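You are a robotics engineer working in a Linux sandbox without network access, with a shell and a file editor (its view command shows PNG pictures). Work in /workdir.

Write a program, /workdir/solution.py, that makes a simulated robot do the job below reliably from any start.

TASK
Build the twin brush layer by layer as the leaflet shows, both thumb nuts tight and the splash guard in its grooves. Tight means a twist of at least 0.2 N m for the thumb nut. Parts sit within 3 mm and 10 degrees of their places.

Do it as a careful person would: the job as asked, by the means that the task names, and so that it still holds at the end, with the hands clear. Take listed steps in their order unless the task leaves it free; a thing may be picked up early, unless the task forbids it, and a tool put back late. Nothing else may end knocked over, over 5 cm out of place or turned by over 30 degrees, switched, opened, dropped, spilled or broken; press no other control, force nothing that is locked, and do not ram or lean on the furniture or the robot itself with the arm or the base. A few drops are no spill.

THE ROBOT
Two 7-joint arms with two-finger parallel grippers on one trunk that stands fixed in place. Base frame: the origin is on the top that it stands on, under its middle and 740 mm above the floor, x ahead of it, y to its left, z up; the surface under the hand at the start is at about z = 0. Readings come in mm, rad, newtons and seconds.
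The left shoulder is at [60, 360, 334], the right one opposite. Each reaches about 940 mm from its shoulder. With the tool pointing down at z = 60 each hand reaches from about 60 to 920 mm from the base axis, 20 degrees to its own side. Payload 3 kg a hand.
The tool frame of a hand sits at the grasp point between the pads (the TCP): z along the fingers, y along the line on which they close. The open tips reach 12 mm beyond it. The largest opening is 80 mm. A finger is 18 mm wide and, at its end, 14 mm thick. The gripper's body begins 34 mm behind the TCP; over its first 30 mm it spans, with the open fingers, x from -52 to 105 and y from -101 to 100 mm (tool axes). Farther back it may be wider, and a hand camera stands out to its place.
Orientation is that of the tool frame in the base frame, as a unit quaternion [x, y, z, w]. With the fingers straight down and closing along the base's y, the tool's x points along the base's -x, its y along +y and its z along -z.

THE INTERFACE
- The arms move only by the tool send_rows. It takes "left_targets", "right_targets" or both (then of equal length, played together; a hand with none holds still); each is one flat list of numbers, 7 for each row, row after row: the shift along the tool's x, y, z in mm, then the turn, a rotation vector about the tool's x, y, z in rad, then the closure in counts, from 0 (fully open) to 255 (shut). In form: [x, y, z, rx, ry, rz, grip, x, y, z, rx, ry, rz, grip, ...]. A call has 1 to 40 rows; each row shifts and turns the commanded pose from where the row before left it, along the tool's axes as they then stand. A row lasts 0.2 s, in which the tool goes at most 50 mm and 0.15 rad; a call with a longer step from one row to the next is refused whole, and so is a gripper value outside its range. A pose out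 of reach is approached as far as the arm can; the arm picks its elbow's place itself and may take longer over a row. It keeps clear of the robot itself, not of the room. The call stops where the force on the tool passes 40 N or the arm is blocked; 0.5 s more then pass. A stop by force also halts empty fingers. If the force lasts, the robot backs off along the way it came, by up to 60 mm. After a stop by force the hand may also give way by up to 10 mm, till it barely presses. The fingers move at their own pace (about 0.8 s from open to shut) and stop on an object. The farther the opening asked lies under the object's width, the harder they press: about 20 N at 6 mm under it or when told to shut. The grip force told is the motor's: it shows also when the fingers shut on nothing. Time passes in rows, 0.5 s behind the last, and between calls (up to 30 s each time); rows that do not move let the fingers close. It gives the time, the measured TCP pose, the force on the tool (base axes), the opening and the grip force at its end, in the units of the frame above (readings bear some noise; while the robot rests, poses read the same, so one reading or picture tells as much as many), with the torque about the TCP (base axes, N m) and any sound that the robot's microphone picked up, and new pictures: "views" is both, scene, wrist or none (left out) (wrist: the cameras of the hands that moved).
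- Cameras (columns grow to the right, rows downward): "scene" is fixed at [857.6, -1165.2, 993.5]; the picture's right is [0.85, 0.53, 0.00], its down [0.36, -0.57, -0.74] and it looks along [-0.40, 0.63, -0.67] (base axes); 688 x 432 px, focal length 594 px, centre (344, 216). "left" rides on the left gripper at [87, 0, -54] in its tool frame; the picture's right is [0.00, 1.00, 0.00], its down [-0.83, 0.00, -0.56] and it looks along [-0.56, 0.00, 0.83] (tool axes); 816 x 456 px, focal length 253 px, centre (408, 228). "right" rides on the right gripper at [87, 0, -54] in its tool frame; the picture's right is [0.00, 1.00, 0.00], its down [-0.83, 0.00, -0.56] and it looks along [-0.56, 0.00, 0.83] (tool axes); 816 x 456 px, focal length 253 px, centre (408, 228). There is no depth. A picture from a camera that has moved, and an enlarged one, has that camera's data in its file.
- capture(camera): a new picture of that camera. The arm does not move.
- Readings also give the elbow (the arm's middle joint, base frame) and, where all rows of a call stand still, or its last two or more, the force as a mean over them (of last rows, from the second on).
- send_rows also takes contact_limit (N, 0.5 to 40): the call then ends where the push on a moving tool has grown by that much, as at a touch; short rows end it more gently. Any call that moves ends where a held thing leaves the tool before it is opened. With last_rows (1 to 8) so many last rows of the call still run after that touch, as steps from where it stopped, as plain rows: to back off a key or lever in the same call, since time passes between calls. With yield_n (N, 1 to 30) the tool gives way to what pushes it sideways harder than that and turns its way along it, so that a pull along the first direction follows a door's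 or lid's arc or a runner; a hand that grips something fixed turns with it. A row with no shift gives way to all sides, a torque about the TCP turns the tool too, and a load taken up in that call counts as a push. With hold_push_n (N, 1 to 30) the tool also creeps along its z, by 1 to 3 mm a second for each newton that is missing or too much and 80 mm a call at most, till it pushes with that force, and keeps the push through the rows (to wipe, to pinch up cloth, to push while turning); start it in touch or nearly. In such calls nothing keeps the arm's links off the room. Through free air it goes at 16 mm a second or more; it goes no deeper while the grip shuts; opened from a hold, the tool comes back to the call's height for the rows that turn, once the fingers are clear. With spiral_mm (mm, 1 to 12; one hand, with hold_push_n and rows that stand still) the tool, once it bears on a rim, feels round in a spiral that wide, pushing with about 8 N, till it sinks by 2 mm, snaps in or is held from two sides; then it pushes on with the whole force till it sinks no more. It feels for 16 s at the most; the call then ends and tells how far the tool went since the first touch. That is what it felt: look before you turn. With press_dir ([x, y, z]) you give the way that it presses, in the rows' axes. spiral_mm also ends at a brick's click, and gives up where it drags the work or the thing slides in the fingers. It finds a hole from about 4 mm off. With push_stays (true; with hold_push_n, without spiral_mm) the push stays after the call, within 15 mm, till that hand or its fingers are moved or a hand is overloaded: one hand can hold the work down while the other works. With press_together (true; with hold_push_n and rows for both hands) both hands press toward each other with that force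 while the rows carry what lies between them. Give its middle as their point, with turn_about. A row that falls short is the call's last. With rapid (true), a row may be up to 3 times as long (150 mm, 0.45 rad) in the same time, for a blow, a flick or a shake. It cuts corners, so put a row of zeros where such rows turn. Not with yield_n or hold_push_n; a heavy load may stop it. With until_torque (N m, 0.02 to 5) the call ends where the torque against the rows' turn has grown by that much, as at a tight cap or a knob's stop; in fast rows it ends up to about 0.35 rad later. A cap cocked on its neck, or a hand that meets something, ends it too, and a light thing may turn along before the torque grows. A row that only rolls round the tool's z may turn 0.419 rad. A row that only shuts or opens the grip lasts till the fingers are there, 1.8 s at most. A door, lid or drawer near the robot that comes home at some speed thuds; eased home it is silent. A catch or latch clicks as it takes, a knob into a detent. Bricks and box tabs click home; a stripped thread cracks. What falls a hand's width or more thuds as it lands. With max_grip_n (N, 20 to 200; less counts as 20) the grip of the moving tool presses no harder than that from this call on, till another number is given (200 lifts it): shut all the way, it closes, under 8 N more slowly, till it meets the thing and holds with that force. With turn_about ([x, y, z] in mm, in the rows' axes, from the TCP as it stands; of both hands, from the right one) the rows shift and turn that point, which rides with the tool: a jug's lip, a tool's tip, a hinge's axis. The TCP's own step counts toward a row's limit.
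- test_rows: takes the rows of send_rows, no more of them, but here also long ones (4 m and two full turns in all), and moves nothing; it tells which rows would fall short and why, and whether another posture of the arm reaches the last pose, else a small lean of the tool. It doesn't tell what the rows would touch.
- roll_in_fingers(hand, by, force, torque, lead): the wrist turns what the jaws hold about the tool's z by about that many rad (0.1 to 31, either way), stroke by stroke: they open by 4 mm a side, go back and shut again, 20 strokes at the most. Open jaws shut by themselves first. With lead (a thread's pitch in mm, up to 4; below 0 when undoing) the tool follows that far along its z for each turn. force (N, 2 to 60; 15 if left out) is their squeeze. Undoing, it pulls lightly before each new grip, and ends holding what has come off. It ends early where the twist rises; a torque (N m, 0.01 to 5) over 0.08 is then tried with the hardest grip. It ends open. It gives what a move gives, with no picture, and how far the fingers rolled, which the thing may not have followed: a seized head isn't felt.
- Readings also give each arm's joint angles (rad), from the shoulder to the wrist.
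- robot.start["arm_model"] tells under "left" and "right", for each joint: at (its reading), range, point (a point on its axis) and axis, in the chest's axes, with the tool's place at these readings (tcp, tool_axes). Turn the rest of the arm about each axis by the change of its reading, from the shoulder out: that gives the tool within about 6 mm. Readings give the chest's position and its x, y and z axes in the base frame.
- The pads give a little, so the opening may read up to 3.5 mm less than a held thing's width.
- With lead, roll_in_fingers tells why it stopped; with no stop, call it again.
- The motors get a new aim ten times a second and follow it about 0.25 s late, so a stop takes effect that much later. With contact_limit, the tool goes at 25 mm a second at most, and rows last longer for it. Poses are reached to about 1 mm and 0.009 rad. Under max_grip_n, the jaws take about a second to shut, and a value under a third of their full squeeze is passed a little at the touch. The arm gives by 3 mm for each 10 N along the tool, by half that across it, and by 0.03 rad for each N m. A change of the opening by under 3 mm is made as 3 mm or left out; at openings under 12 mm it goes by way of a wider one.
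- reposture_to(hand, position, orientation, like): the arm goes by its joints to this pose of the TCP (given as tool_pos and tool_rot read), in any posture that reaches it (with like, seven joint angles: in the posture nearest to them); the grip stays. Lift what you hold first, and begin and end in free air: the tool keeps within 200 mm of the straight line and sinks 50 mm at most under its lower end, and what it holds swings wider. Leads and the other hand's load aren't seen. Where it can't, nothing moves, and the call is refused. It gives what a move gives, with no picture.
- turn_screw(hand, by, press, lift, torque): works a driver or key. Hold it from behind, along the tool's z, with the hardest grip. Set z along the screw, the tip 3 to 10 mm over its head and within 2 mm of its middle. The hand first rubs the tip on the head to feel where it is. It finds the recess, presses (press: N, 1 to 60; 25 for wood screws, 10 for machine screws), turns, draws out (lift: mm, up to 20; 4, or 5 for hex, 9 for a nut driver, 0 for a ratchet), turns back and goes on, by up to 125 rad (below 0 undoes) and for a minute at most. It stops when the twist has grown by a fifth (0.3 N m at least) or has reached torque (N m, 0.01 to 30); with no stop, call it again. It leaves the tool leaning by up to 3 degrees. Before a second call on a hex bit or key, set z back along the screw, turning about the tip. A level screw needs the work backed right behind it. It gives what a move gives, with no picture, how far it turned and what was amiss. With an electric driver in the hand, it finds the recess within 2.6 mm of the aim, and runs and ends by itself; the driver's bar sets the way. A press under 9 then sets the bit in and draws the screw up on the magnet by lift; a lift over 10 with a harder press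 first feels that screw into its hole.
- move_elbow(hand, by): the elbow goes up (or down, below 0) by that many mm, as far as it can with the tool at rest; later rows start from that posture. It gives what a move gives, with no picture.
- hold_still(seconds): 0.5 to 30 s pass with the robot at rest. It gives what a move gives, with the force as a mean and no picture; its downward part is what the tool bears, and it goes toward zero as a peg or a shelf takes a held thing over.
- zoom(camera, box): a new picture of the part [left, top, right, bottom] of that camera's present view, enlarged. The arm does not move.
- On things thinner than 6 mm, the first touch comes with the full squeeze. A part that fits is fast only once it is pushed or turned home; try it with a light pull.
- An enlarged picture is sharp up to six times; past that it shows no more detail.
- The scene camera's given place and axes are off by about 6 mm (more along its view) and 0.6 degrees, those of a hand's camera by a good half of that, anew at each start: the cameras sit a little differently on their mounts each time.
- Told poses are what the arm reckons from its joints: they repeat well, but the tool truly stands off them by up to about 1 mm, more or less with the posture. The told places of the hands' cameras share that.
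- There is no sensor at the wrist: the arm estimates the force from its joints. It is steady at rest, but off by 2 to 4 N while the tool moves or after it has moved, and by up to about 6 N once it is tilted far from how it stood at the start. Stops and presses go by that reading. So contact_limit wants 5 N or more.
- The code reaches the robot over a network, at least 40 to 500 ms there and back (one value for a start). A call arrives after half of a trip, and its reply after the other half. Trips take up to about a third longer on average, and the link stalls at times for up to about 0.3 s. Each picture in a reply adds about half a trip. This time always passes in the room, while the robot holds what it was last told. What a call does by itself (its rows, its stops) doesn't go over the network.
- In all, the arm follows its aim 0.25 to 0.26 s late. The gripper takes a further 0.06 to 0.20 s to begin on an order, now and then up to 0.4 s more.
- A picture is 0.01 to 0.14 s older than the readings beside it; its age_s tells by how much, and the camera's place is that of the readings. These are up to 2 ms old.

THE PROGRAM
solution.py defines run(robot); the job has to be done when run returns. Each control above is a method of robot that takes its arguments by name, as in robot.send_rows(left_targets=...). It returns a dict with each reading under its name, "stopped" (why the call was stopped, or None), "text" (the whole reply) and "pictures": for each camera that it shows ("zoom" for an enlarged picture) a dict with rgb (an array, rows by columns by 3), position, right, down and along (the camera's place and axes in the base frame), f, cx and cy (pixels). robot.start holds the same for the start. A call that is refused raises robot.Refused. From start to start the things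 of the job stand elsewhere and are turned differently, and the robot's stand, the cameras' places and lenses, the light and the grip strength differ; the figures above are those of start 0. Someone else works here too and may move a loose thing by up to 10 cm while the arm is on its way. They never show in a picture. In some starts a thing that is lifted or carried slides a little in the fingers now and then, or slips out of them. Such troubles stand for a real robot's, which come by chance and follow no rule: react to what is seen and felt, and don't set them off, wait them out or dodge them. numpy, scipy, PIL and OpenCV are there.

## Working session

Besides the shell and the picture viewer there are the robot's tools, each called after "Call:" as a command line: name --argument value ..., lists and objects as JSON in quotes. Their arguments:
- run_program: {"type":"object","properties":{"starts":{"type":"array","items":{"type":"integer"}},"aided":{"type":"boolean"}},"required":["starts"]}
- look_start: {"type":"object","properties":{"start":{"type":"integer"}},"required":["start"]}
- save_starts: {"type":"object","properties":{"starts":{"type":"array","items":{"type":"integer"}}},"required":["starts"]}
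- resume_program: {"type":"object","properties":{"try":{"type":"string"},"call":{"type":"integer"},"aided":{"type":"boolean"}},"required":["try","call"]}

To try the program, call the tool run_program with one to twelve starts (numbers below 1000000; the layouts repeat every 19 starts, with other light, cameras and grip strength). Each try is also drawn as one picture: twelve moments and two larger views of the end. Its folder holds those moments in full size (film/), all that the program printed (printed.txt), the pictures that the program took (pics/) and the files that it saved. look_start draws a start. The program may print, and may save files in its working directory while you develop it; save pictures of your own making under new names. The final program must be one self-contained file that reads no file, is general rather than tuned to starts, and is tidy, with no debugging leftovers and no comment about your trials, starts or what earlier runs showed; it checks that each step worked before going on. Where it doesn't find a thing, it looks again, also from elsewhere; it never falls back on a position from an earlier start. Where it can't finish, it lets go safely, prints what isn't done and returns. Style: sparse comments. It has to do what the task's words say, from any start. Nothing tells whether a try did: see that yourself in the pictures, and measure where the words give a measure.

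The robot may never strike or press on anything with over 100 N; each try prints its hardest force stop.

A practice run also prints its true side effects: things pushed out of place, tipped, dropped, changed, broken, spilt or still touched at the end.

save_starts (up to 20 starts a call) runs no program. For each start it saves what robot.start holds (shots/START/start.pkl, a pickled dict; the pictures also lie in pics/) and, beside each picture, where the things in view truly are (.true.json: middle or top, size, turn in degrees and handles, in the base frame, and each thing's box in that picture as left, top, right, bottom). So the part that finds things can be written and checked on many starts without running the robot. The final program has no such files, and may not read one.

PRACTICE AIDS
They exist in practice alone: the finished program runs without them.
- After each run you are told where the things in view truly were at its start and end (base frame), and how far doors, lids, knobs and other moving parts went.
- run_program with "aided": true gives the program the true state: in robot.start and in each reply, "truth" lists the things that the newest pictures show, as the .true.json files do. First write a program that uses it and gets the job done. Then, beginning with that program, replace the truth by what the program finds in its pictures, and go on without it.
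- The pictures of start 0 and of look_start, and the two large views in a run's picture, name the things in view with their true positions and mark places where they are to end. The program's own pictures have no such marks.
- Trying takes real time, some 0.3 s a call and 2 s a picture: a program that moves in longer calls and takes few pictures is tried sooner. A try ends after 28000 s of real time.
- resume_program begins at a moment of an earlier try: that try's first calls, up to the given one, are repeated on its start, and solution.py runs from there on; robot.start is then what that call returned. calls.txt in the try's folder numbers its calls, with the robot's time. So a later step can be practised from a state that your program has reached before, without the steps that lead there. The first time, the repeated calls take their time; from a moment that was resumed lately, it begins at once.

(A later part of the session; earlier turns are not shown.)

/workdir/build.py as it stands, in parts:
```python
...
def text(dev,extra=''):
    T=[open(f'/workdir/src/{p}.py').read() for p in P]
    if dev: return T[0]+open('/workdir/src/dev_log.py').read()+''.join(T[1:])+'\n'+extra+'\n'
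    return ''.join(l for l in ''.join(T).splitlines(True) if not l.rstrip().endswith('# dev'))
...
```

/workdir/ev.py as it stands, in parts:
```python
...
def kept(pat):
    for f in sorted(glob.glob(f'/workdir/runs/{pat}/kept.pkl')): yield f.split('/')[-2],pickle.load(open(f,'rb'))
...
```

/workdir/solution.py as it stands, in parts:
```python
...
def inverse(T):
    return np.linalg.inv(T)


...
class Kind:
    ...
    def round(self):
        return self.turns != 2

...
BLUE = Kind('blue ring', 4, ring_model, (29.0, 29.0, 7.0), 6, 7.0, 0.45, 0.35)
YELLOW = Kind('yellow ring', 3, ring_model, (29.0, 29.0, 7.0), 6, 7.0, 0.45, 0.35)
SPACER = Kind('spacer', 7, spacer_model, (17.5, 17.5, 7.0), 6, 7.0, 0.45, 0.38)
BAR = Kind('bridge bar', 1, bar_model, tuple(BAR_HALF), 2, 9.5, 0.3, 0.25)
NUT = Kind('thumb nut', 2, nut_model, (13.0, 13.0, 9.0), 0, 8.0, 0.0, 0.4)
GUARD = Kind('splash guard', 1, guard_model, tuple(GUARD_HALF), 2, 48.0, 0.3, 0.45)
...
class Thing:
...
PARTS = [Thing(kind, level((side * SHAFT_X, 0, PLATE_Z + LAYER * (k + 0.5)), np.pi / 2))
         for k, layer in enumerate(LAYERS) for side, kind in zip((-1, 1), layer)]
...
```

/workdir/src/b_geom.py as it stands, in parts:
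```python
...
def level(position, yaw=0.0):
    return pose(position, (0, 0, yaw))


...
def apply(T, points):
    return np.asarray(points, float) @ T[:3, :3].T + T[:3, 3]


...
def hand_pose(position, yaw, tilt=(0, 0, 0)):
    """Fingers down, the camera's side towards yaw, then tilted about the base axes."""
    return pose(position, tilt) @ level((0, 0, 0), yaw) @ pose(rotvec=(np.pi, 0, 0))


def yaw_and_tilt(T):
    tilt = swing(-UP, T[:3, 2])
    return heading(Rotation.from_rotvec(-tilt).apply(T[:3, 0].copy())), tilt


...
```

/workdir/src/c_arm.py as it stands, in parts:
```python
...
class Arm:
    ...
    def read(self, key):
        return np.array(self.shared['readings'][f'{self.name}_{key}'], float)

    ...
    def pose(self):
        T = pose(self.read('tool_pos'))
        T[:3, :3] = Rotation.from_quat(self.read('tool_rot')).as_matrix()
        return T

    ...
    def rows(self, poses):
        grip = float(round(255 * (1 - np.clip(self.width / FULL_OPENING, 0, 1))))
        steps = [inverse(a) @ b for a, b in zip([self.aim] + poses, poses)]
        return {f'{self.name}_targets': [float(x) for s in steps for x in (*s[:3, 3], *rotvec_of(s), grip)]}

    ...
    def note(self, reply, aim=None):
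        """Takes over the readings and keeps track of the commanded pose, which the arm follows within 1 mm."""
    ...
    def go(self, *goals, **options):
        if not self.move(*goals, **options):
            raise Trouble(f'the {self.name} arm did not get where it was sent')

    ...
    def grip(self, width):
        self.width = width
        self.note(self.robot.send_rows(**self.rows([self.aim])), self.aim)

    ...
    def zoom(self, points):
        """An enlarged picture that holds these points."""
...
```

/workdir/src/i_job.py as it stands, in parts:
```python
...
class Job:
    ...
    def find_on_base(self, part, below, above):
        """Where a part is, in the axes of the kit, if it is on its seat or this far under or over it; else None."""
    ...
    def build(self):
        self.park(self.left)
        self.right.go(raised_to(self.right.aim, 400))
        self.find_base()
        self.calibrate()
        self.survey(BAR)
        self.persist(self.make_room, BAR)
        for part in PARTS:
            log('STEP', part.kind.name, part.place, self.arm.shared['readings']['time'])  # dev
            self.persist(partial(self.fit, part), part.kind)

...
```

```bash
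cd /workdir; ls runs | tail -20; cat src/dev_log.py; cat src/x_roll.py; cat ev.py; cat mont.py; for d in runs/016*; do echo == $d; tail -5 $d/calls.txt | cut -c1-300; done
```

```text
010_start4
011_start0
011_start10
011_start12
011_start3
011_start7
011_start8
012_start4
013_start17
013_start5
013_start8
014_start17
014_start5
014_start8
015_start17
015_start5
016_start1
016_start17
016_start4
016_start5
import pickle as _pickle
_kept = []
_told = []
_file = None
def _fmt(x):
    if isinstance(x, np.ndarray): return '[' + ' '.join('%.1f' % v for v in x.ravel()) + ']'
    if isinstance(x, (float, np.floating)): return '%.2f' % x
    return str(x)
def log(*a):
    global _file
    _file = _file or open('log.txt', 'w')
    print(*map(_fmt, a), file=_file, flush=True)
def keep(tag, views, **more):
    pack = lambda v: {**{k: x for k, x in v.__dict__.items() if k not in ('toned', 'rgb')}, 'jpg': cv2.imencode('.jpg', v.rgb, [cv2.IMWRITE_JPEG_QUALITY, 97, cv2.IMWRITE_JPEG_SAMPLING_FACTOR, cv2.IMWRITE_JPEG_SAMPLING_FACTOR_444])[1]}
    _kept.append(dict(tag=tag, views=[pack(v) for v in views], **more))
def dump():
    _pickle.dump(_told, open('told.pkl', 'wb'))
    _pickle.dump(_kept, open('kept.pkl', 'wb'))
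def run(robot):
    J = Job(robot); arm = J.arm
    J.park(J.left); arm.go(raised_to(arm.aim, 400)); J.find_base(); J.calibrate(); J.survey(SPACER)
    J.fetch(SPACER)
    J.travel(raised_to(J.hub, 190))
    rng = np.random.default_rng(0)
    for roll in (-130, -65, 0, 65, 130):
        T = raised_to(J.hub, 175) @ level((0, 0, 0), -np.radians(roll))
        arm.go(T)
        J.held.pose = J.in_hand(SPACER, J.held.pose)[0]
        errs = []
        for k in range(5):
            arm.go(shifted(T, rng.uniform(-2, 2, 3)))
            r = robot.capture(camera='right')
            due = (arm.pose @ J.held.pose)[:3, 3]
            c = min((np.array(t['centre'], float) for t in r['truth']), key=lambda c: np.linalg.norm(c - due))
            errs.append(c - due)
        v = J.base_view(); T3 = refine([v], base_model, J.bench.base, free=(0, 1, 2)); T6 = refine([v], base_model, J.bench.base)
        log('ROLL', roll, 'last truth', c, 'truth-belief', np.mean(errs, 0), 'base seen', T3[:3, 3], T6[:3, 3], np.degrees(rotvec_of(T6 @ inverse(J.bench.base))))
        keep('roll', [v, arm.zoom(apply(arm.pose, grid((-20, 20), (-45, 45), (-30, 15), step=100)))], roll=roll, H=J.held.pose, base=J.bench.base)
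    dump()
import glob,pickle,sys,os,cv2,numpy as np,build
from mont import mont
exec(compile(build.text(True,'FIRST=0'),'core','exec'),globals())
def log(*a): pass
def V(d):
    v=View.__new__(View); v.__dict__.update(d)
    if 'jpg' in d: v.rgb=cv2.imdecode(d['jpg'],1)
    return v
def kept(pat):
    for f in sorted(glob.glob(f'/workdir/runs/{pat}/kept.pkl')): yield f.split('/')[-2],pickle.load(open(f,'rb'))
K={k.name:k for k in(BLUE,YELLOW,SPACER,BAR,NUT,GUARD)}
def overlay(v,model,T,col=(255,0,0),k=1):
    im=cv2.resize(v.rgb,None,fx=k,fy=k,interpolation=cv2.INTER_CUBIC)
    for p in (trace(v,visible(v,model,T),T)[0]+.5)*k-.5: cv2.circle(im,(int(round(p[0]*16)),int(round(p[1]*16))),18,col,-1,cv2.LINE_AA,4)
    return im
class FakeRobot:
    class Refused(Exception): pass
    def __init__(s,n): s.start=pickle.load(open(f'/workdir/shots/{n}/start.pkl','rb'))
    def test_rows(s,**k): return dict(text='every row is in reach')
import sys
from PIL import Image, ImageDraw
def mont(paths, out, cols=2, scale=1.0, labels=None):
    ims=[Image.open(p).convert('RGB') if isinstance(p,str) else (p if isinstance(p,Image.Image) else Image.fromarray(p)) for p in paths]
    ims=[i.resize((int(i.width*scale),int(i.height*scale)),Image.LANCZOS) for i in ims]
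    w=max(i.width for i in ims);h=max(i.height for i in ims)
    rows=(len(ims)+cols-1)//cols
    M=Image.new('RGB',(w*cols,h*rows))
    for k,i in enumerate(ims):
        M.paste(i,((k%cols)*w,(k//cols)*h))
        t=labels[k] if labels else (paths[k] if isinstance(paths[k],str) else str(k))
        ImageDraw.Draw(M).text(((k%cols)*w+3,(k//cols)*h+3),str(t)[-40:],fill=(255,255,0))
    M.save(out)
if __name__=='__main__':
    mont(sys.argv[4:],sys.argv[1],int(sys.argv[2]),float(sys.argv[3]))
== runs/016_start1
512 507.6 s test_rows
513 508.6 s send_rows
514 509.5 s send_rows
515 510.2 s send_rows
516 511.0 s send_rows
== runs/016_start17
779 1202.3 s capture
780 1209.6 s send_rows
781 1210.4 s send_rows
782 1211.2 s send_rows
783 1212.3 s send_rows
== runs/016_start4
415 547.7 s capture
416 552.5 s send_rows
417 553.3 s send_rows
418 554.2 s send_rows
419 555.1 s send_rows
== runs/016_start5
689 960.7 s send_rows
690 961.7 s send_rows
691 963.0 s send_rows
692 964.8 s send_rows
693 966.1 s send_rows
```

```bash
cd /workdir; grep -n "STEP thumb" -A60 runs/016_start5/log.txt | cut -c1-260 | head -80; cat runs/016_start5/printed.txt | cut -c1-300 | tail -30
```

```text
218:STEP thumb nut [-26.0 0.0 141.0] 544.20
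219-examine thumb nut 0.75 [750.4 -435.9 18.6] 0.74
220-grasp [750.5 -435.9 26.6] roll 73.78 tilt 0.74 rel 0.00 fold 617.45 room 5.00
221-gripped 25.00 [45.2]
222-in hand thumb nut 0.78 [-0.2 -0.0 8.2] change [-0.2 -0.0 -0.1] [0.4 0.1 -0.0]
223-   stage 164.90 [-0.2 0.5 164.5] [-0.4 -0.1 -0.1] [0.9 -0.7 0.4] True
224-   stage 161.90 [-0.1 0.3 162.2] [0.0 0.1 0.0] [0.7 -0.2 -0.4] True
225-   stage 158.90 [0.3 -0.6 159.1] [0.1 0.0 0.0] [-0.3 -1.0 0.3] True
226-   stage 156.90 [-0.4 0.2 156.9] [0.0 0.1 0.0] [-0.9 -0.2 0.4] True
227-   stage 148.90 [-0.3 0.1 148.8] [0.2 -0.3 -0.1] [1.0 0.2 -0.1] True
228-TROUBLE the controller broke the call off; the robot may have moved 564.70
229-guard fits [0.25, 0.39, 0.67]
230-survey [('thu', 236, 4, 18), ('thu', 365, -180, 18), ('spl', 283, 35, 59)]
231-examine thumb nut 0.80 [239.6 3.8 18.6] 0.34
232-grasp [239.6 3.8 28.6] roll -63.74 tilt 16.25 rel -16.00 fold 295.87 room 3.28
233-gripped 24.70 [45.0]
234-in hand thumb nut 0.84 [3.1 -0.0 10.6] change [-0.3 -0.0 -0.4] [0.3 0.4 -0.1]
235-put down [497.7 -502.2 9.0] [-1.1 -0.5 0.5] [-0.2 1.8 0.6]
236-examine thumb nut 0.75 [496.9 -502.7 18.5] 0.33
237-grasp [496.9 -502.7 26.5] roll -60.65 tilt 0.33 rel -0.00 fold 384.10 room 5.00
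238-gripped 24.80 [45.0]
239-in hand thumb nut 0.75 [0.4 -0.0 7.9] change [0.2 -0.0 -0.5] [0.4 0.1 0.0]
240-   stage 164.90 [0.8 0.8 165.7] [-0.0 -0.2 -0.1] [0.4 0.5 0.0] True
241-   stage 161.90 [0.7 0.5 164.8] [-0.0 -0.2 -0.1] [1.5 -1.2 -0.1] False
242-base 0.28 [-2.5 0.1] -44.62
243-in hand thumb nut 0.75 [0.4 -0.0 8.0] change [-0.0 -0.0 0.0] [0.1 0.0 0.0]
244-   stage 164.90 [0.5 -0.8 165.4] [0.5 0.0 0.4] [-0.2 0.0 0.5] True
245-   stage 161.90 [0.6 -0.2 164.1] [-0.1 -0.2 -0.0] [0.7 0.4 0.3] False
246-base 0.27 [-2.7 -0.6] -45.44
247-in hand thumb nut 0.75 [0.4 -0.0 7.9] change [0.0 0.0 -0.0] [-0.0 -0.0 -0.0]
248-   stage 164.90 [0.4 -0.3 165.0] [-0.2 0.3 -0.0] [0.5 -0.9 1.6] True
249-   stage 161.90 [0.7 -0.3 164.5] [-0.1 -0.2 -0.0] [1.5 -0.8 1.7] False
250-base 0.35 [-3.7 -2.5] -45.12
251-TROUBLE the thumb nut does not go onto the thread 701.30
252-in hand thumb nut 0.78 [0.0 0.0 8.2] change [-0.3 0.0 0.3] [0.0 0.4 0.0]
253-put down [497.7 -502.2 9.0] [-0.6 0.2 0.8] [-0.7 -1.4 1.0]
254-guard fits [0.31, 0.33, 0.72]
255-survey [('thu', 497, -501, 18), ('thu', 365, -180, 18), ('spl', 283, 36, 59)]
256-examine thumb nut 0.84 [497.2 -501.7 18.8] 0.51
257-grasp [497.2 -501.8 26.8] roll 29.23 tilt 0.51 rel 0.00 fold 385.26 room 5.00
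258-gripped 24.80 [45.3]
259-in hand thumb nut 0.77 [-0.1 0.0 8.2] change [0.2 0.0 0.2] [0.4 0.6 0.0]
260-   stage 164.90 [0.4 0.2 166.0] [-0.0 -0.2 0.2] [0.3 -0.4 0.1] False
261-base 0.28 [1.8 -4.4] -44.57
262-in hand thumb nut 0.77 [-0.1 0.0 8.2] change [-0.0 -0.0 0.0] [0.0 -0.1 -0.0]
263-   stage 164.90 [-0.0 -0.2 166.0] [0.4 -0.1 0.2] [0.6 -2.8 1.8] True
264-   stage 161.90 [0.8 -0.8 164.0] [-0.2 0.3 0.2] [1.0 -2.3 0.6] False
265-base 0.30 [0.5 -3.0] -45.15
266-in hand thumb nut 0.77 [-0.1 0.0 8.2] change [-0.0 0.0 0.0] [-0.0 -0.0 0.0]
267-   stage 164.90 [1.1 0.5 165.2] [0.1 -0.2 0.1] [1.0 -0.7 2.6] True
268-   stage 161.90 [1.0 -0.1 163.9] [0.2 0.1 -0.6] [3.4 -1.6 4.4] True
269-   stage 158.90 [1.5 -0.9 162.6] [-0.1 -0.3 0.1] [3.3 -2.5 0.7] False
270-base 0.33 [1.8 -3.9] -45.97
271-TROUBLE the thumb nut does not go onto the thread 763.60
272-in hand thumb nut 0.75 [-0.1 0.0 8.2] change [0.1 0.0 -0.0] [-0.1 -0.2 -0.0]
273-put down [497.7 -502.2 9.0] [-1.7 0.6 0.8] [0.8 0.0 1.7]
274-guard fits [0.32, 0.37, 0.7]
275-survey [('thu', 494, -501, 18), ('thu', 365, -180, 18), ('spl', 283, 35, 59)]
276-examine thumb nut 0.82 [495.8 -501.5 18.8] 0.46
277-grasp [495.8 -501.6 26.8] roll 29.26 tilt 0.46 rel -0.00 fold 383.50 room 5.00
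278-gripped 25.00 [44.9]
Trouble: the spacer left the fingers.
Trouble: the controller broke the call off; the robot may have moved.
Trouble: the thumb nut does not go onto the thread.
Trouble: the thumb nut does not go onto the thread.
Trouble: the thumb nut does not go onto the thread.
Trouble: the thumb nut does not go onto the thread.
Trouble: the thumb nut does not go onto the thread.
Giving up: the thumb nut could not be dealt with.
Not fitted: thumb nut, thumb nut, splash guard.
```

```bash
cd /workdir; cat runs/016_start5/calls.txt | awk '$2>555 && $2<650' | head -40; ls runs/016_start5 runs/016_start5/film; grep -n "STEP thumb" -A60 runs/016_start17/log.txt | cut -c1-460 | head -60
```

```text
426 555.4 s send_rows
427 555.6 s test_rows
428 558.7 s send_rows
429 559.6 s send_rows
430 559.7 s zoom
431 560.9 s send_rows
432 561.9 s send_rows
433 562.8 s send_rows
434 563.6 s send_rows
435 564.7 s send_rows
436 630.3 s send_rows
437 631.6 s send_rows
438 632.4 s send_rows
439 635.5 s send_rows
440 635.6 s test_rows
441 638.9 s send_rows
442 639.1 s capture
443 639.3 s test_rows
444 641.4 s send_rows
445 641.5 s capture
446 641.8 s test_rows
447 647.5 s send_rows
448 647.6 s capture
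449 647.9 s test_rows
runs/016_start5:
calls.txt
film
film.png
kept.pkl
log.txt
pics
printed.txt
solution.py
told.pkl

runs/016_start5/film:
00_0s.png
01_44s.png
02_82s.png
03_118s.png
04_165s.png
05_232s.png
06_290s.png
07_401s.png
08_559s.png
09_738s.png
10_865s.png
11_966s.png
226:STEP thumb nut [-26.0 0.0 141.0] 563.30
227-examine thumb nut 0.82 [727.7 -387.1 18.2] 0.47
228-grasp [727.8 -387.1 26.2] roll 69.84 tilt 0.47 rel -0.00 fold 590.60 room 5.00
229-gripped 25.50 [30.7]
230-in hand thumb nut 0.84 [0.6 0.1 7.0] change [-0.2 0.1 0.0] [0.3 0.4 -0.0]
231-   stage 164.90 [-0.2 0.2 164.3] [0.1 -0.1 0.0] [-1.4 0.8 -0.2] True
232-   stage 161.90 [-0.2 0.2 162.2] [0.1 -0.1 0.0] [0.0 1.2 -0.1] True
233-   stage 158.90 [0.0 0.0 159.2] [0.1 -0.1 0.0] [0.0 1.0 0.5] True
234-   stage 156.90 [0.0 0.2 156.5] [0.1 -0.1 0.0] [0.0 1.0 0.7] True
235-   stage 148.90 [-0.2 -0.5 148.7] [-0.4 -0.1 0.0] [-1.4 1.4 -0.3] True
236-roll [409.2 -232.9 150.3] 40.60 2.07 None 7 20.07 | s rolled: 20.071 / strokes: 7
237-on base thumb nut 0.87 [-0.2 0.4 3.1]
238-roll [408.5 -232.1 148.1] 40.20 2.07 None 6 15.71 | s rolled: 15.708 / strokes: 6
239-on base thumb nut 0.83 [-0.2 0.6 -0.0]
240-on base thumb nut 0.79 [-0.9 0.1 0.1]
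241-base 0.77 [-0.7 -0.0] -44.42
242:STEP thumb nut [26.0 0.0 141.0] 716.80
243-examine thumb nut 0.31 [105.8 -4.5 18.0] 16.93
244-TROUBLE the thumb nut is no longer where it was seen 723.50
245-guard fits [0.4, 0.44, 0.78]
246-survey [('thu', 175, -31, 18), ('spl', 284, 35, 59)]
247-examine thumb nut 0.86 [178.1 -29.0 18.2] 0.52
248-grasp [178.2 -29.0 26.2] roll 30.91 tilt 0.52 rel -0.00 fold 282.52 room 3.45
249-gripped 25.20 [31.1]
250-in hand thumb nut 0.86 [0.2 0.1 8.5] change [-0.2 0.1 0.3] [0.5 0.5 -0.0]
251-   stage 164.90 [0.1 -0.6 164.8] [0.2 0.0 -0.1] [-2.1 0.6 0.2] True
252-   stage 161.90 [0.6 -0.1 162.4] [-0.2 0.1 0.3] [-0.5 0.5 0.0] True
253-   stage 158.90 [0.1 -0.1 159.0] [-0.2 0.1 -0.2] [-0.9 0.9 0.6] True
254-   stage 156.90 [0.1 -0.3 156.3] [0.3 0.1 0.3] [-0.2 0.8 -0.3] True
255-   stage 148.90 [-0.2 0.6 152.7] [-0.2 0.1 -0.2] [-0.6 -0.6 -0.5] False
256-roll [445.8 -269.5 157.6] 40.20 1.73 None 7 19.02 | s rolled: 19.024 / strokes: 7
257-on base thumb nut 0.88 [-0.4 -0.3 3.4]
258-roll [446.0 -269.4 149.4] 39.20 1.75 None 6 15.71 | s rolled: 15.708 / strokes: 6
259-on base thumb nut 0.87 [-0.2 -0.4 0.4]
260-on base thumb nut 0.87 [-0.6 -0.7 0.7]
261-base 0.68 [-0.4 0.1] -45.37
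262-STEP splash guard [0.0 50.3 75.0] 899.80
263-examine splash guard 0.80 [283.6 34.6 58.4] 3.07
264-grasp [285.5 32.9 106.3] roll 29.94 tilt 3.07 rel -0.00 fold 363.03 room 5.00
265-gripped 3.50 [30.8]
266-in hand splash guard 0.71 [0.7 0.2 46.2] change [1.4 0.2 -1.3] [-0.1 1.1 -0.0]
267-   stage 110.45 [0.6 -0.0 110.8] [0.0 -0.0 0.1] [0.4 0.8 -1.0] True
268-   stage 106.45 [-0.1 -0.0 106.7] [0.0 -0.0 0.1] [0.6 0.6 -1.2] True
269-   stage 103.45 [-0.2 -0.1 104.0] [0.2 0.0 0.1] [0.7 1.5 1.7] True
270-   stage 73.50 [-0.5 -0.7 99.7] [0.5 0.1 -0.0] [-0.5 0.5 -1.3] False
271-in hand splash guard 0.83 [-0.4 0.4 43.4] change [-1.1 0.2 -2.8] [-0.0 -0.4 0.2]
272-   stage 110.45 [0.8 -0.1 110.7] [-0.1 -0.1 -0.3] [0.5 0.1 -1.3] True
273-   stage 106.45 [0.2 -0.0 106.2] [-0.1 -0.1 0.2] [-0.2 0.6 0.5] True
274-   stage 103.45 [-0.0 0.5 104.2] [0.1 0.0 0.2] [-0.7 -0.8 0.8] True
275-   stage 73.50 [0.6 0.2 100.7] [0.3 0.5 -0.1] [-0.9 0.5 -0.2] False
276-in hand splash guard 0.84 [-0.8 0.4 43.3] change [-0.4 0.0 -0.1] [-0.1 -0.4 0.1]
277-   stage 110.45 [-0.0 0.1 110.5] [0.1 -0.1 -0.1] [0.0 1.0 -0.9] True
278-   stage 106.45 [-0.0 0.1 106.7] [0.1 -0.1 -0.1] [0.8 -0.4 -0.1] True
279-   stage 103.45 [-0.0 -0.3 103.0] [-0.3 -0.2 0.3] [-0.3 1.5 0.4] True
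280-   stage 73.50 [0.4 -0.5 100.9] [-0.2 -0.0 0.1] [-0.7 0.6 -1.0] False
281-in hand splash guard 0.83 [-1.5 0.4 43.1] change [-0.6 0.0 -0.2] [-0.0 -0.8 0.0]
282-   stage 110.45 [0.1 -0.2 110.8] [0.4 0.2 0.2] [0.1 1.8 -0.5] True
283-   stage 106.45 [-0.2 0.1 106.3] [-0.1 0.0 -0.4] [0.2 0.5 -1.1] True
284-   stage 103.45 [-0.3 -0.2 103.4] [-0.1 0.0 0.2] [-1.1 0.2 0.2] True
285-   stage 73.50 [0.4 -0.8 100.9] [0.1 0.2 -0.0] [-0.6 0.4 -0.4] False
```

```bash
cd /workdir; cat > resume.py <<'EOF'
"""python3 resume.py RUN STATE_INDEX|call=N script.py -> dev solution that goes on from a saved state"""
import sys,pickle,base64,zlib,numpy as np,build,os
def slim(start):
    s={k:v for k,v in start.items() if k not in('pictures','truth','text')}
    s['pictures']={n:{k:(v.shape if k=='rgb' else v) for k,v in p.items()} for n,p in start['pictures'].items()}
    return s
def write(state,script):
    blob=base64.b64encode(zlib.compress(pickle.dumps(state))).decode()
    extra=f'''
import base64 as _b, zlib as _z
_S=_pickle.loads(_z.decompress(_b.b64decode("{blob}")))
def restore(robot):
    K={{k.name:k for k in(BLUE,YELLOW,SPACER,BAR,NUT,GUARD)}}
    now=robot.start; s=dict(_S['start']); s['pictures']={{n:{{**p,'rgb':np.zeros(p['rgb'],np.uint8)}} for n,p in s['pictures'].items()}}
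    robot=Counting(robot,s); J=Job(robot)
    if 'right_tool_pos' not in now: now=robot.hold_still(seconds=0.5)
    J.right.shared['readings']=now
    for arm in(J.right,J.left): arm.aim=arm.pose
    J.right.mount=_S['mount']; J.right.width=_S['width']
    th=lambda t:Thing(K[t[0]],t[1])
    J.bench.base=_S['base']; J.bench.loose=[th(t) for t in _S['loose']]; J.bench.fitted=list(PARTS[:_S['fitted']])
    J.held=th(_S['held']) if _S['held'] else None; J.taken_from=_S.get('taken_from')
    return J
'''
    open('/workdir/solution.py','w').write(build.text(True,extra+open(script).read()))
if __name__=='__main__':
    run,idx,script=sys.argv[1:4]
    S=pickle.load(open(f'/workdir/runs/{run}/states.pkl','rb'))
    if idx=='list':
        for k,s in enumerate(S): print(k,s['call'],s['tag'])
    else:
        s=S[int(idx)]; print('resume at call',s['call'],s['tag']); write(s,script)
EOF
cat > src/dev_log.py <<'EOF'
import pickle as _pickle
_kept = []
_states = []
_file = None
class Counting:
    def __init__(s, robot, start=None): s._r, s.calls, s.start, s.Refused, s.last = robot, 0, start or robot.start, robot.Refused, robot.start
    def __getattr__(s, name):
        f = getattr(s._r, name)
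        def g(**k):
            r = f(**k); s.calls += 1; s.last = r
            if name not in ('send_rows', 'test_rows', 'capture', 'zoom', 'hold_still', 'move_elbow'): log('CALL', s.calls, name, k, words(r))
            return r
        return g
def words(r):
    return ' / '.join(l for l in r['text'].splitlines() if not l.startswith(('left_', 'right_', 'chest', 'time')))[:700]
def _fmt(x):
    if isinstance(x, np.ndarray): return '[' + ' '.join('%.1f' % v for v in x.ravel()) + ']'
    if isinstance(x, (float, np.floating)): return '%.2f' % x
    return str(x)
def log(*a):
    global _file
    _file = _file or open('log.txt', 'w')
    print(*map(_fmt, a), file=_file, flush=True)
def keep(tag, views, **more):
    pack = lambda v: {**{k: x for k, x in v.__dict__.items() if k not in ('toned', 'rgb')}, 'jpg': cv2.imencode('.jpg', v.rgb, [cv2.IMWRITE_JPEG_QUALITY, 97, cv2.IMWRITE_JPEG_SAMPLING_FACTOR, cv2.IMWRITE_JPEG_SAMPLING_FACTOR_444])[1]}
    _kept.append(dict(tag=tag, views=[pack(v) for v in views], **more))
def state(J, tag):
    st = J.robot.start
    s = {k: v for k, v in st.items() if k not in ('pictures', 'truth', 'text')}
    s['pictures'] = {n: {k: (np.shape(v) if k == 'rgb' else v) for k, v in p.items()} for n, p in st['pictures'].items()}
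    th = lambda t: (t.kind.name, t.pose.copy())
    _states.append(dict(tag=tag, call=J.robot.calls, start=s, mount=J.right.mount, width=J.right.width, base=J.bench.base, loose=[th(t) for t in J.bench.loose],
                        fitted=len(J.bench.fitted), held=th(J.held) if J.held else None, taken_from=J.taken_from))
    log('STATE', len(_states) - 1, tag, 'call', J.robot.calls, 't', J.arm.shared['readings']['time'])
def dump():
    _pickle.dump(_states, open('states.pkl', 'wb'))
    _pickle.dump(_kept, open('kept.pkl', 'wb'))
EOF
python3 - <<'EOF'
import re
p='/workdir/src/c_arm.py'; s=open(p).read()
s=''.join(l for l in s.splitlines(True) if 'mount0' not in l); open(p,'w').write(s)
p='/workdir/src/i_job.py'; s=open(p).read()
s=s.replace("""            log('STEP', part.kind.name, part.place, self.arm.shared['readings']['time'])  # dev
""","""            state(self, f'STEP {part.kind.name} {part.place}')  # dev
""").replace("""def run(robot):
""","""def run(robot):
    robot = Counting(robot)  # dev
""")
open(p,'w').write(s)
EOF
ls shots; head -5 runs/016_start5/calls.txt
cat > s.py <<'EOF'
from ev import *
import resume
for run,n in (('016_start5',5),('016_start17',17)):
    k=dict(kept(run))[run]
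    ih=[e for e in k if e['tag']=='in_hand' and e['kind']=='thumb nut'][0]
    ob=[e for e in k if e['tag']=='on_base' and e['kind']=='bridge bar'][-1]
    mount=inverse(ih['tool'])@ih['views'][0]['camera']
    base=ob['seat']@inverse(PARTS[14].pose)
    print(mount.round(3),base.round(2), (inverse(ih['tool'])@ih['T']).round(2))
    S=[dict(tag='nut on thread',call=435,start=resume.slim(pickle.load(open(f'shots/{n}/start.pkl','rb'))),mount=mount,width=14.0,base=base,loose=[],fitted=15,held=None)]
    pickle.dump(S,open(f'runs/{run}/states.pkl','wb'))
EOF
python3 s.py
```

```text
0
1
10
11
12
13
14
15
16
17
18
2
3
4
5
6
7
8
9
1 1.0 s send_rows
2 4.6 s send_rows
3 5.9 s send_rows
4 7.6 s send_rows
5 7.7 s capture
[[-1.0000e-03 -8.2900e-01 -5.5900e-01  9.0545e+01]
 [ 1.0000e+00  0.0000e+00 -1.0000e-03 -2.4640e+00]
 [ 1.0000e-03 -5.5900e-01  8.2900e-01 -5.5057e+01]
 [ 0.0000e+00  0.0000e+00  0.0000e+00  1.0000e+00]] [[   0.7     0.71    0.    427.22]
 [  -0.71    0.7     0.   -251.02]
 [   0.      0.      1.      0.  ]
 [   0.      0.      0.      1.  ]] [[ 0.39 -0.92 -0.   -0.2 ]
 [-0.92 -0.39  0.   -0.02]
 [-0.    0.   -1.    8.24]
 [ 0.    0.    0.    1.  ]]
[[ 1.0000e-03 -8.2700e-01 -5.6200e-01  8.6622e+01]
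 [ 1.0000e+00 -2.0000e-03  4.0000e-03  8.3000e-01]
 [-5.0000e-03 -5.6200e-01  8.2700e-01 -5.2522e+01]
 [ 0.0000e+00  0.0000e+00  0.0000e+00  1.0000e+00]] [[   0.71    0.7     0.    427.57]
 [  -0.7     0.71    0.   -250.8 ]
 [   0.      0.      1.      0.  ]
 [   0.      0.      0.      1.  ]] [[ 0.39 -0.92 -0.01  0.6 ]
 [-0.92 -0.39  0.01  0.15]
 [-0.01  0.01 -1.    6.95]
 [ 0.    0.    0.    1.  ]]
```

View /workdir/runs/016_start5/film.png

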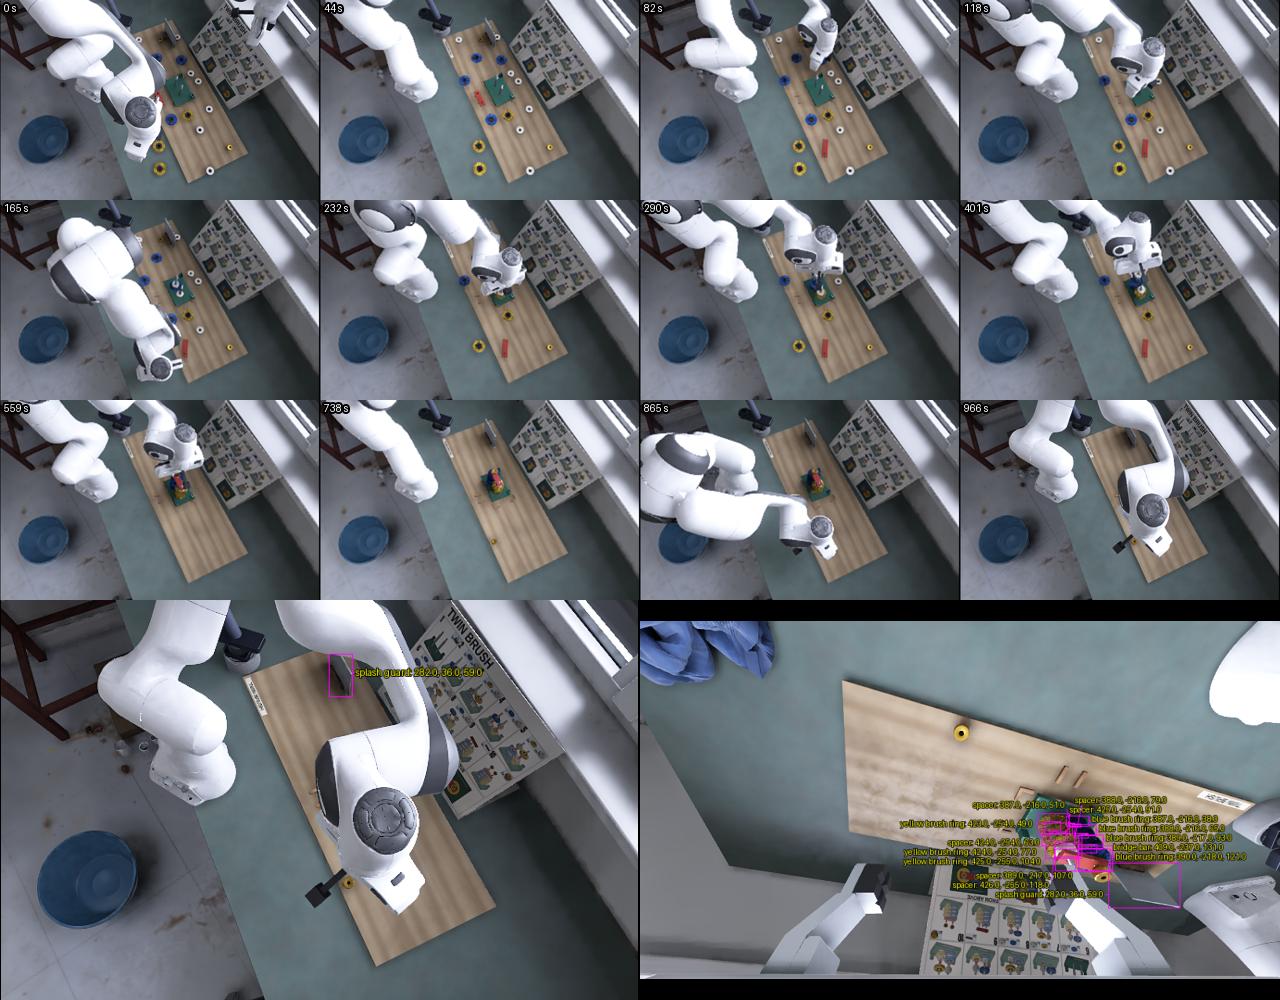

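```bash
cd /workdir; mkdir -p x; cat > x/nut1.py <<'EOF'
def run(robot):
    J = restore(robot); robot = J.robot; arm = J.arm
    def show():
        log('at', arm.pose[:3, 3], 'yaw', np.degrees(yaw_and_tilt(arm.pose)[0]), 'tilt', np.degrees(yaw_and_tilt(arm.pose)[1]), 'q', arm.read('joint angles'), 'open', arm.opening, arm.read('ft_force'), arm.read('torque') * 100, 't', arm.shared['readings']['time'])
    show()
    try:
        for by in (1, 2, 3, 3, 6, 6, 6, 6, 6):
            try:
                arm.note(robot.roll_in_fingers(hand='right', by=by, force=15, torque=0.3, lead=1.25))
            except robot.Refused as e:
                log('REFUSED', e); arm.note(robot.hold_still(seconds=0.5)); show()
                robot.capture(camera='scene'); robot.capture(camera='right'); break
            show()
            J.find_on_base(PARTS[15], 3, 16)
    finally:
        dump()
EOF
python3 resume.py 016_start5 0 x/nut1.py
```

```text
resume at call 435 nut on thread
```

Call:
resume_program --try "016_start5" --call 435 --aided true

```text
start 5: the program ran to its end; ended at 758 s after 18 calls; force stops 0; side effects: none; picture: runs/017_start5/film.png
truly, at the start (base frame, mm): blue brush ring middle [450.0, -405.0, 16.0], turned -42.0 degrees; spacer middle [596.0, -405.0, 16.0], turned -45.0 degrees; yellow brush ring middle [438.0, -546.0, 7.0], turned -110.0 degrees; spacer middle [462.0, -134.0, 16.0], turned -19.0 degrees; blue brush ring middle [390.0, -74.0, 16.0], turned 148.0 degrees; spacer middle [513.0, -164.0, 16.0], turned -42.0 degrees; yellow brush ring middle [520.0, -356.0, 16.0], turned 18.0 degrees; spacer middle [322.0, 53.0, 16.0], turned 9.0 degrees; blue brush ring middle [248.0, -257.0, 16.0], turned 66.0 degrees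; spacer middle [609.0, -289.0, 16.0], turned 123.0 degrees; yellow brush ring middle [477.0, -640.0, 7.0], turned 150.0 degrees; spacer middle [126.0, -40.0, 16.0], turned -113.0 degrees; blue brush ring middle [260.0, -109.0, 16.0], turned -22.0 degrees; spacer middle [694.0, -568.0, 16.0], turned -41.0 degrees; bridge bar middle [357.0, -322.0, 21.0], turned -45.0 degrees; splash guard middle [283.0, 35.0, 59.0], turned -45.0 degrees
truly, at the end (base frame, mm): blue brush ring middle [408.0, -233.0, 60.0], turned -46.0 degrees; spacer middle [445.0, -269.0, 60.0], turned -45.0 degrees; yellow brush ring middle [445.0, -269.0, 74.0], turned -45.0 degrees; blue brush ring middle [409.0, -232.0, 32.0], turned 135.0 degrees; spacer middle [409.0, -233.0, 102.0], turned 13.0 degrees; yellow brush ring middle [445.0, -269.0, 102.0], turned 14.0 degrees; spacer middle [445.0, -269.0, 116.0], turned -105.0 degrees; blue brush ring middle [409.0, -232.0, 116.0], turned 13.0 degrees; spacer middle [445.0, -269.0, 32.0], turned 135.0 degrees; yellow brush ring middle [445.0, -269.0, 46.0], turned -165.0 degrees; blue brush ring middle [408.0, -232.0, 88.0], turned -45.0 degrees; spacer middle [408.0, -233.0, 46.0], turned 15.0 degrees; bridge bar middle [426.0, -251.0, 127.0], turned -46.0 degrees; thumb nut middle [408.0, -233.0, 141.0], turned -177.0 degrees; twin brush base middle [432.0, -245.0, 77.0], turned -45.0 degrees; twin brush kit board middle [435.0, -244.0, 12.0], turned -45.0 degrees
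```

```bash
cd /workdir; cat runs/017_start5/log.txt | cut -c1-420; tail -20 runs/017_start5/calls.txt; cat runs/017_start5/printed.txt
```

```text
at [408.8 -232.8 157.2] yaw -52.46 tilt [0.2 -0.1 0.0] q [-0.2 -0.2 0.6 2.8 0.2 0.5 -2.0] open 25.00 [1.0 0.2 -0.1] [-16.0 7.0 5.0] t 564.70
CALL 1 roll_in_fingers {'hand': 'right', 'by': 1, 'force': 15, 'torque': 0.3, 'lead': 1.25} fingers rolled: 0.995 / strokes: 1
at [408.2 -232.7 156.4] yaw -109.95 tilt [0.1 -0.1 0.0] q [-0.1 -0.2 0.5 2.8 0.2 0.5 -1.0] open 39.10 [0.5 0.1 1.0] [7.0 15.0 2.0] t 570.90
on base thumb nut 0.75 [-1.0 -0.7 7.3]
CALL 3 roll_in_fingers {'hand': 'right', 'by': 2, 'force': 15, 'torque': 0.3, 'lead': 1.25} fingers rolled: 2.007 / strokes: 2
at [408.1 -232.5 156.0] yaw 135.44 tilt [-0.0 -0.1 0.0] q [-0.2 -0.2 0.6 2.8 0.2 0.5 1.0] open 39.20 [-0.4 -1.3 -1.0] [21.0 -24.0 -1.0] t 579.30
on base thumb nut 0.79 [-1.0 -0.1 6.6]
CALL 5 roll_in_fingers {'hand': 'right', 'by': 3, 'force': 15, 'torque': 0.3, 'lead': 1.25} fingers rolled: 3.002 / strokes: 2
at [407.9 -233.4 154.9] yaw 83.68 tilt [-0.2 -0.1 0.0] q [-0.3 -0.2 0.7 2.8 0.3 0.5 1.8] open 39.20 [-0.8 0.2 0.5] [-13.0 17.0 -21.0] t 596.10
on base thumb nut 0.82 [-1.0 -0.1 6.0]
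CALL 7 roll_in_fingers {'hand': 'right', 'by': 3, 'force': 15, 'torque': 0.3, 'lead': 1.25} fingers rolled: 3.002 / strokes: 3
at [408.2 -233.5 154.0] yaw 91.62 tilt [-0.2 -0.0 0.0] q [-0.4 -0.2 0.8 2.8 0.3 0.5 1.7] open 39.20 [0.1 -1.2 0.4] [6.0 13.0 -2.0] t 621.00
on base thumb nut 0.78 [-0.9 -0.2 5.5]
CALL 9 roll_in_fingers {'hand': 'right', 'by': 6, 'force': 15, 'torque': 0.3, 'lead': 1.25} fingers rolled: 6.004 / strokes: 3
at [408.3 -232.9 152.4] yaw 108.14 tilt [-0.4 0.4 0.0] q [-0.2 -0.2 0.7 2.8 0.2 0.5 1.4] open 39.20 [-0.8 -0.3 0.3] [11.0 4.0 1.0] t 649.90
on base thumb nut 0.73 [-0.8 -0.3 4.1]
CALL 11 roll_in_fingers {'hand': 'right', 'by': 6, 'force': 15, 'torque': 0.3, 'lead': 1.25} fingers rolled: 6.004 / strokes: 3
at [408.2 -232.8 150.9] yaw 124.31 tilt [-0.1 0.7 0.0] q [-0.3 -0.2 0.7 2.8 0.3 0.5 1.1] open 39.20 [-0.1 -0.7 0.5] [-13.0 6.0 -9.0] t 679.50
on base thumb nut 0.81 [-0.8 -0.5 3.1]
CALL 13 roll_in_fingers {'hand': 'right', 'by': 6, 'force': 15, 'torque': 0.3, 'lead': 1.25} fingers rolled: 6.004 / strokes: 3
at [408.1 -232.7 148.9] yaw 140.38 tilt [0.1 0.7 -0.0] q [-0.3 -0.2 0.7 2.8 0.3 0.5 0.8] open 39.20 [-0.5 -0.5 0.3] [0.0 -8.0 -10.0] t 709.30
on base thumb nut 0.77 [-0.6 -0.5 1.7]
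CALL 15 roll_in_fingers {'hand': 'right', 'by': 6, 'force': 15, 'torque': 0.3, 'lead': 1.25} fingers rolled: 6.004 / strokes: 3
at [407.9 -232.5 147.1] yaw 156.93 tilt [0.3 1.0 -0.0] q [-0.2 -0.2 0.6 2.8 0.2 0.5 0.6] open 39.20 [0.0 -0.9 1.3] [12.0 6.0 -19.0] t 738.90
on base thumb nut 0.82 [-0.9 -0.1 0.6]
CALL 17 roll_in_fingers {'hand': 'right', 'by': 6, 'force': 15, 'torque': 0.3, 'lead': 1.25} fingers rolled: 1.361 / strokes: 3 / stopped: the twist at the wrist rose to the torque asked for
at [408.1 -233.0 146.4] yaw 108.55 tilt [0.5 0.7 -0.0] q [-0.5 -0.2 1.0 2.8 0.4 0.5 1.3] open 39.10 [0.9 0.1 0.5] [11.0 20.0 -5.0] t 757.30
on base thumb nut 0.78 [-1.1 -0.1 0.1]
434 563.6 s send_rows
435 564.7 s send_rows
436 570.9 s roll_in_fingers
437 571.0 s zoom
438 579.3 s roll_in_fingers
439 579.4 s zoom
440 596.1 s roll_in_fingers
441 596.3 s zoom
442 621.0 s roll_in_fingers
443 621.1 s zoom
444 649.9 s roll_in_fingers
445 650.1 s zoom
446 679.5 s roll_in_fingers
447 679.7 s zoom
448 709.3 s roll_in_fingers
449 709.5 s zoom
450 738.9 s roll_in_fingers
451 739.0 s zoom
452 757.3 s roll_in_fingers
453 757.5 s zoom
```

```bash
cd /workdir; cat > x/nut2.py <<'EOF'
def run(robot):
    J = restore(robot); robot = J.robot; arm = J.arm; arm.width = 40
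    def nut():
        r = robot.zoom(camera='right', box=[340, 200, 476, 400])
        t = [t for t in r['truth'] if 'nut' in t['name']]
        return [(x.get('centre'), x.get('turn')) for x in t] if t else [x['name'] for x in r['truth']]
    def show(tag, pic=False):
        log(tag, arm.pose[:3, 3], 'yaw', '%.2f' % np.degrees(yaw_and_tilt(arm.pose)[0]), 'open', arm.opening, 'ff', arm.read('finger_force'), arm.read('ft_force'), arm.read('torque') * 100, nut() if pic else '')
    def roll(by):
        T = arm.aim @ level((0, 0, 0), by)
        r = robot.send_rows(**arm.rows([T, T, T])); arm.shared['readings'] = r; arm.aim = T
    try:
        log(robot.capture(camera='right')['truth'][:2])
        arm.go(hand_pose(apply(J.bench.base, PARTS[15].place) + (-0.6, 0.3, 8), yaw_and_tilt(arm.aim)[0]))
        show('start', True)
        for by in [-0.4] * 5 + [0.03] * 5 + [-0.03] * 5 + [0.03] * 4:
            roll(by); show(f'free {by}')
        arm.grip(0); show('gripped', True)
        for k in range(24):
            roll(0.02); show('tighten', k % 3 == 2)
        arm.grip(40); show('open', True)
        for k in range(3): roll(-0.03); show('free')
        arm.grip(0); show('gripped', True)
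        for k in range(20):
            roll(-0.02); show('undo', k % 3 == 2)
    finally:
        dump()
EOF
python3 resume.py 016_start5 0 x/nut2.py; python3 -c "
import json;print(json.load(open('/workdir/shots/5/pics/000_right.true.json')))" | cut -c1-600
```

```text
resume at call 435 nut on thread
{'time_s': 0.0, 'things': [{'name': 'blue brush ring', 'centre': [450.0, -405.0, 16.0], 'size': [57.0, 58.0, 14.0], 'yaw': -42.0, 'tilt': 0, 'foot_top_z': [9.0, 23.0], 'box': [488, 162, 533, 203]}, {'name': 'spacer', 'centre': [596.0, -405.0, 16.0], 'size': [34.0, 35.0, 14.0], 'yaw': -45.0, 'tilt': 0, 'foot_top_z': [9.0, 23.0], 'box': [478, 252, 501, 272]}, {'name': 'yellow brush ring', 'centre': [438.0, -546.0, 7.0], 'size': [57.0, 58.0, 14.0], 'yaw': -110.0, 'tilt': 0, 'foot_top_z': [0.0, 14.0], 'box': [388, 150, 430, 192]}, {'name': 'spacer', 'centre': [462.0, -134.0, 16.0], 'size': [34.0, 
```

Call:
resume_program --try "017_start5" --call 452 --aided true

```text
start 5: the program ran to its end; ended at 850 s after 89 calls; force stops 0; side effects: tr nut1 is still touched; picture: runs/018_start5/film.png
truly, at the start (base frame, mm): blue brush ring middle [450.0, -405.0, 16.0], turned -42.0 degrees; spacer middle [596.0, -405.0, 16.0], turned -45.0 degrees; yellow brush ring middle [438.0, -546.0, 7.0], turned -110.0 degrees; spacer middle [462.0, -134.0, 16.0], turned -19.0 degrees; blue brush ring middle [390.0, -74.0, 16.0], turned 148.0 degrees; spacer middle [513.0, -164.0, 16.0], turned -42.0 degrees; yellow brush ring middle [520.0, -356.0, 16.0], turned 18.0 degrees; spacer middle [322.0, 53.0, 16.0], turned 9.0 degrees; blue brush ring middle [248.0, -257.0, 16.0], turned 66.0 degrees; spacer middle [609.0, -289.0, 16.0], turned 123.0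 degrees; yellow brush ring middle [477.0, -640.0, 7.0], turned 150.0 degrees; spacer middle [126.0, -40.0, 16.0], turned -113.0 degrees; blue brush ring middle [260.0, -109.0, 16.0], turned -22.0 degrees; spacer middle [694.0, -568.0, 16.0], turned -41.0 degrees; bridge bar middle [357.0, -322.0, 21.0], turned -45.0 degrees; splash guard middle [283.0, 35.0, 59.0], turned -45.0 degrees
truly, at the end (base frame, mm): blue brush ring middle [408.0, -233.0, 60.0], turned -45.0 degrees; spacer middle [445.0, -269.0, 60.0], turned -45.0 degrees; yellow brush ring middle [445.0, -269.0, 74.0], turned -45.0 degrees; spacer middle [445.0, -269.0, 88.0], turned -45.0 degrees; blue brush ring middle [409.0, -232.0, 32.0], turned 136.0 degrees; spacer middle [409.0, -233.0, 102.0], turned 15.0 degrees; yellow brush ring middle [445.0, -269.0, 102.0], turned 14.0 degrees; spacer middle [445.0, -269.0, 116.0], turned -105.0 degrees; blue brush ring middle [408.0, -232.0, 116.0], turned 16.0 degrees; yellow brush ring middle [445.0, -269.0, 46.0], turned -165.0 degrees; spacer middle [408.0, -233.0, 74.0], turned -164.0 degrees; blue brush ring middle [408.0, -232.0, 88.0], turned -44.0 degrees; spacer middle [408.0, -233.0, 46.0], turned 15.0 degrees; bridge bar middle [427.0, -250.0, 127.0], turned -44.0 degrees; splash guard middle [283.0, 35.0, 59.0], turned -45.0 degrees; thumb nut middle [240.0, 4.0, 18.0], turned -50.0 degrees
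```

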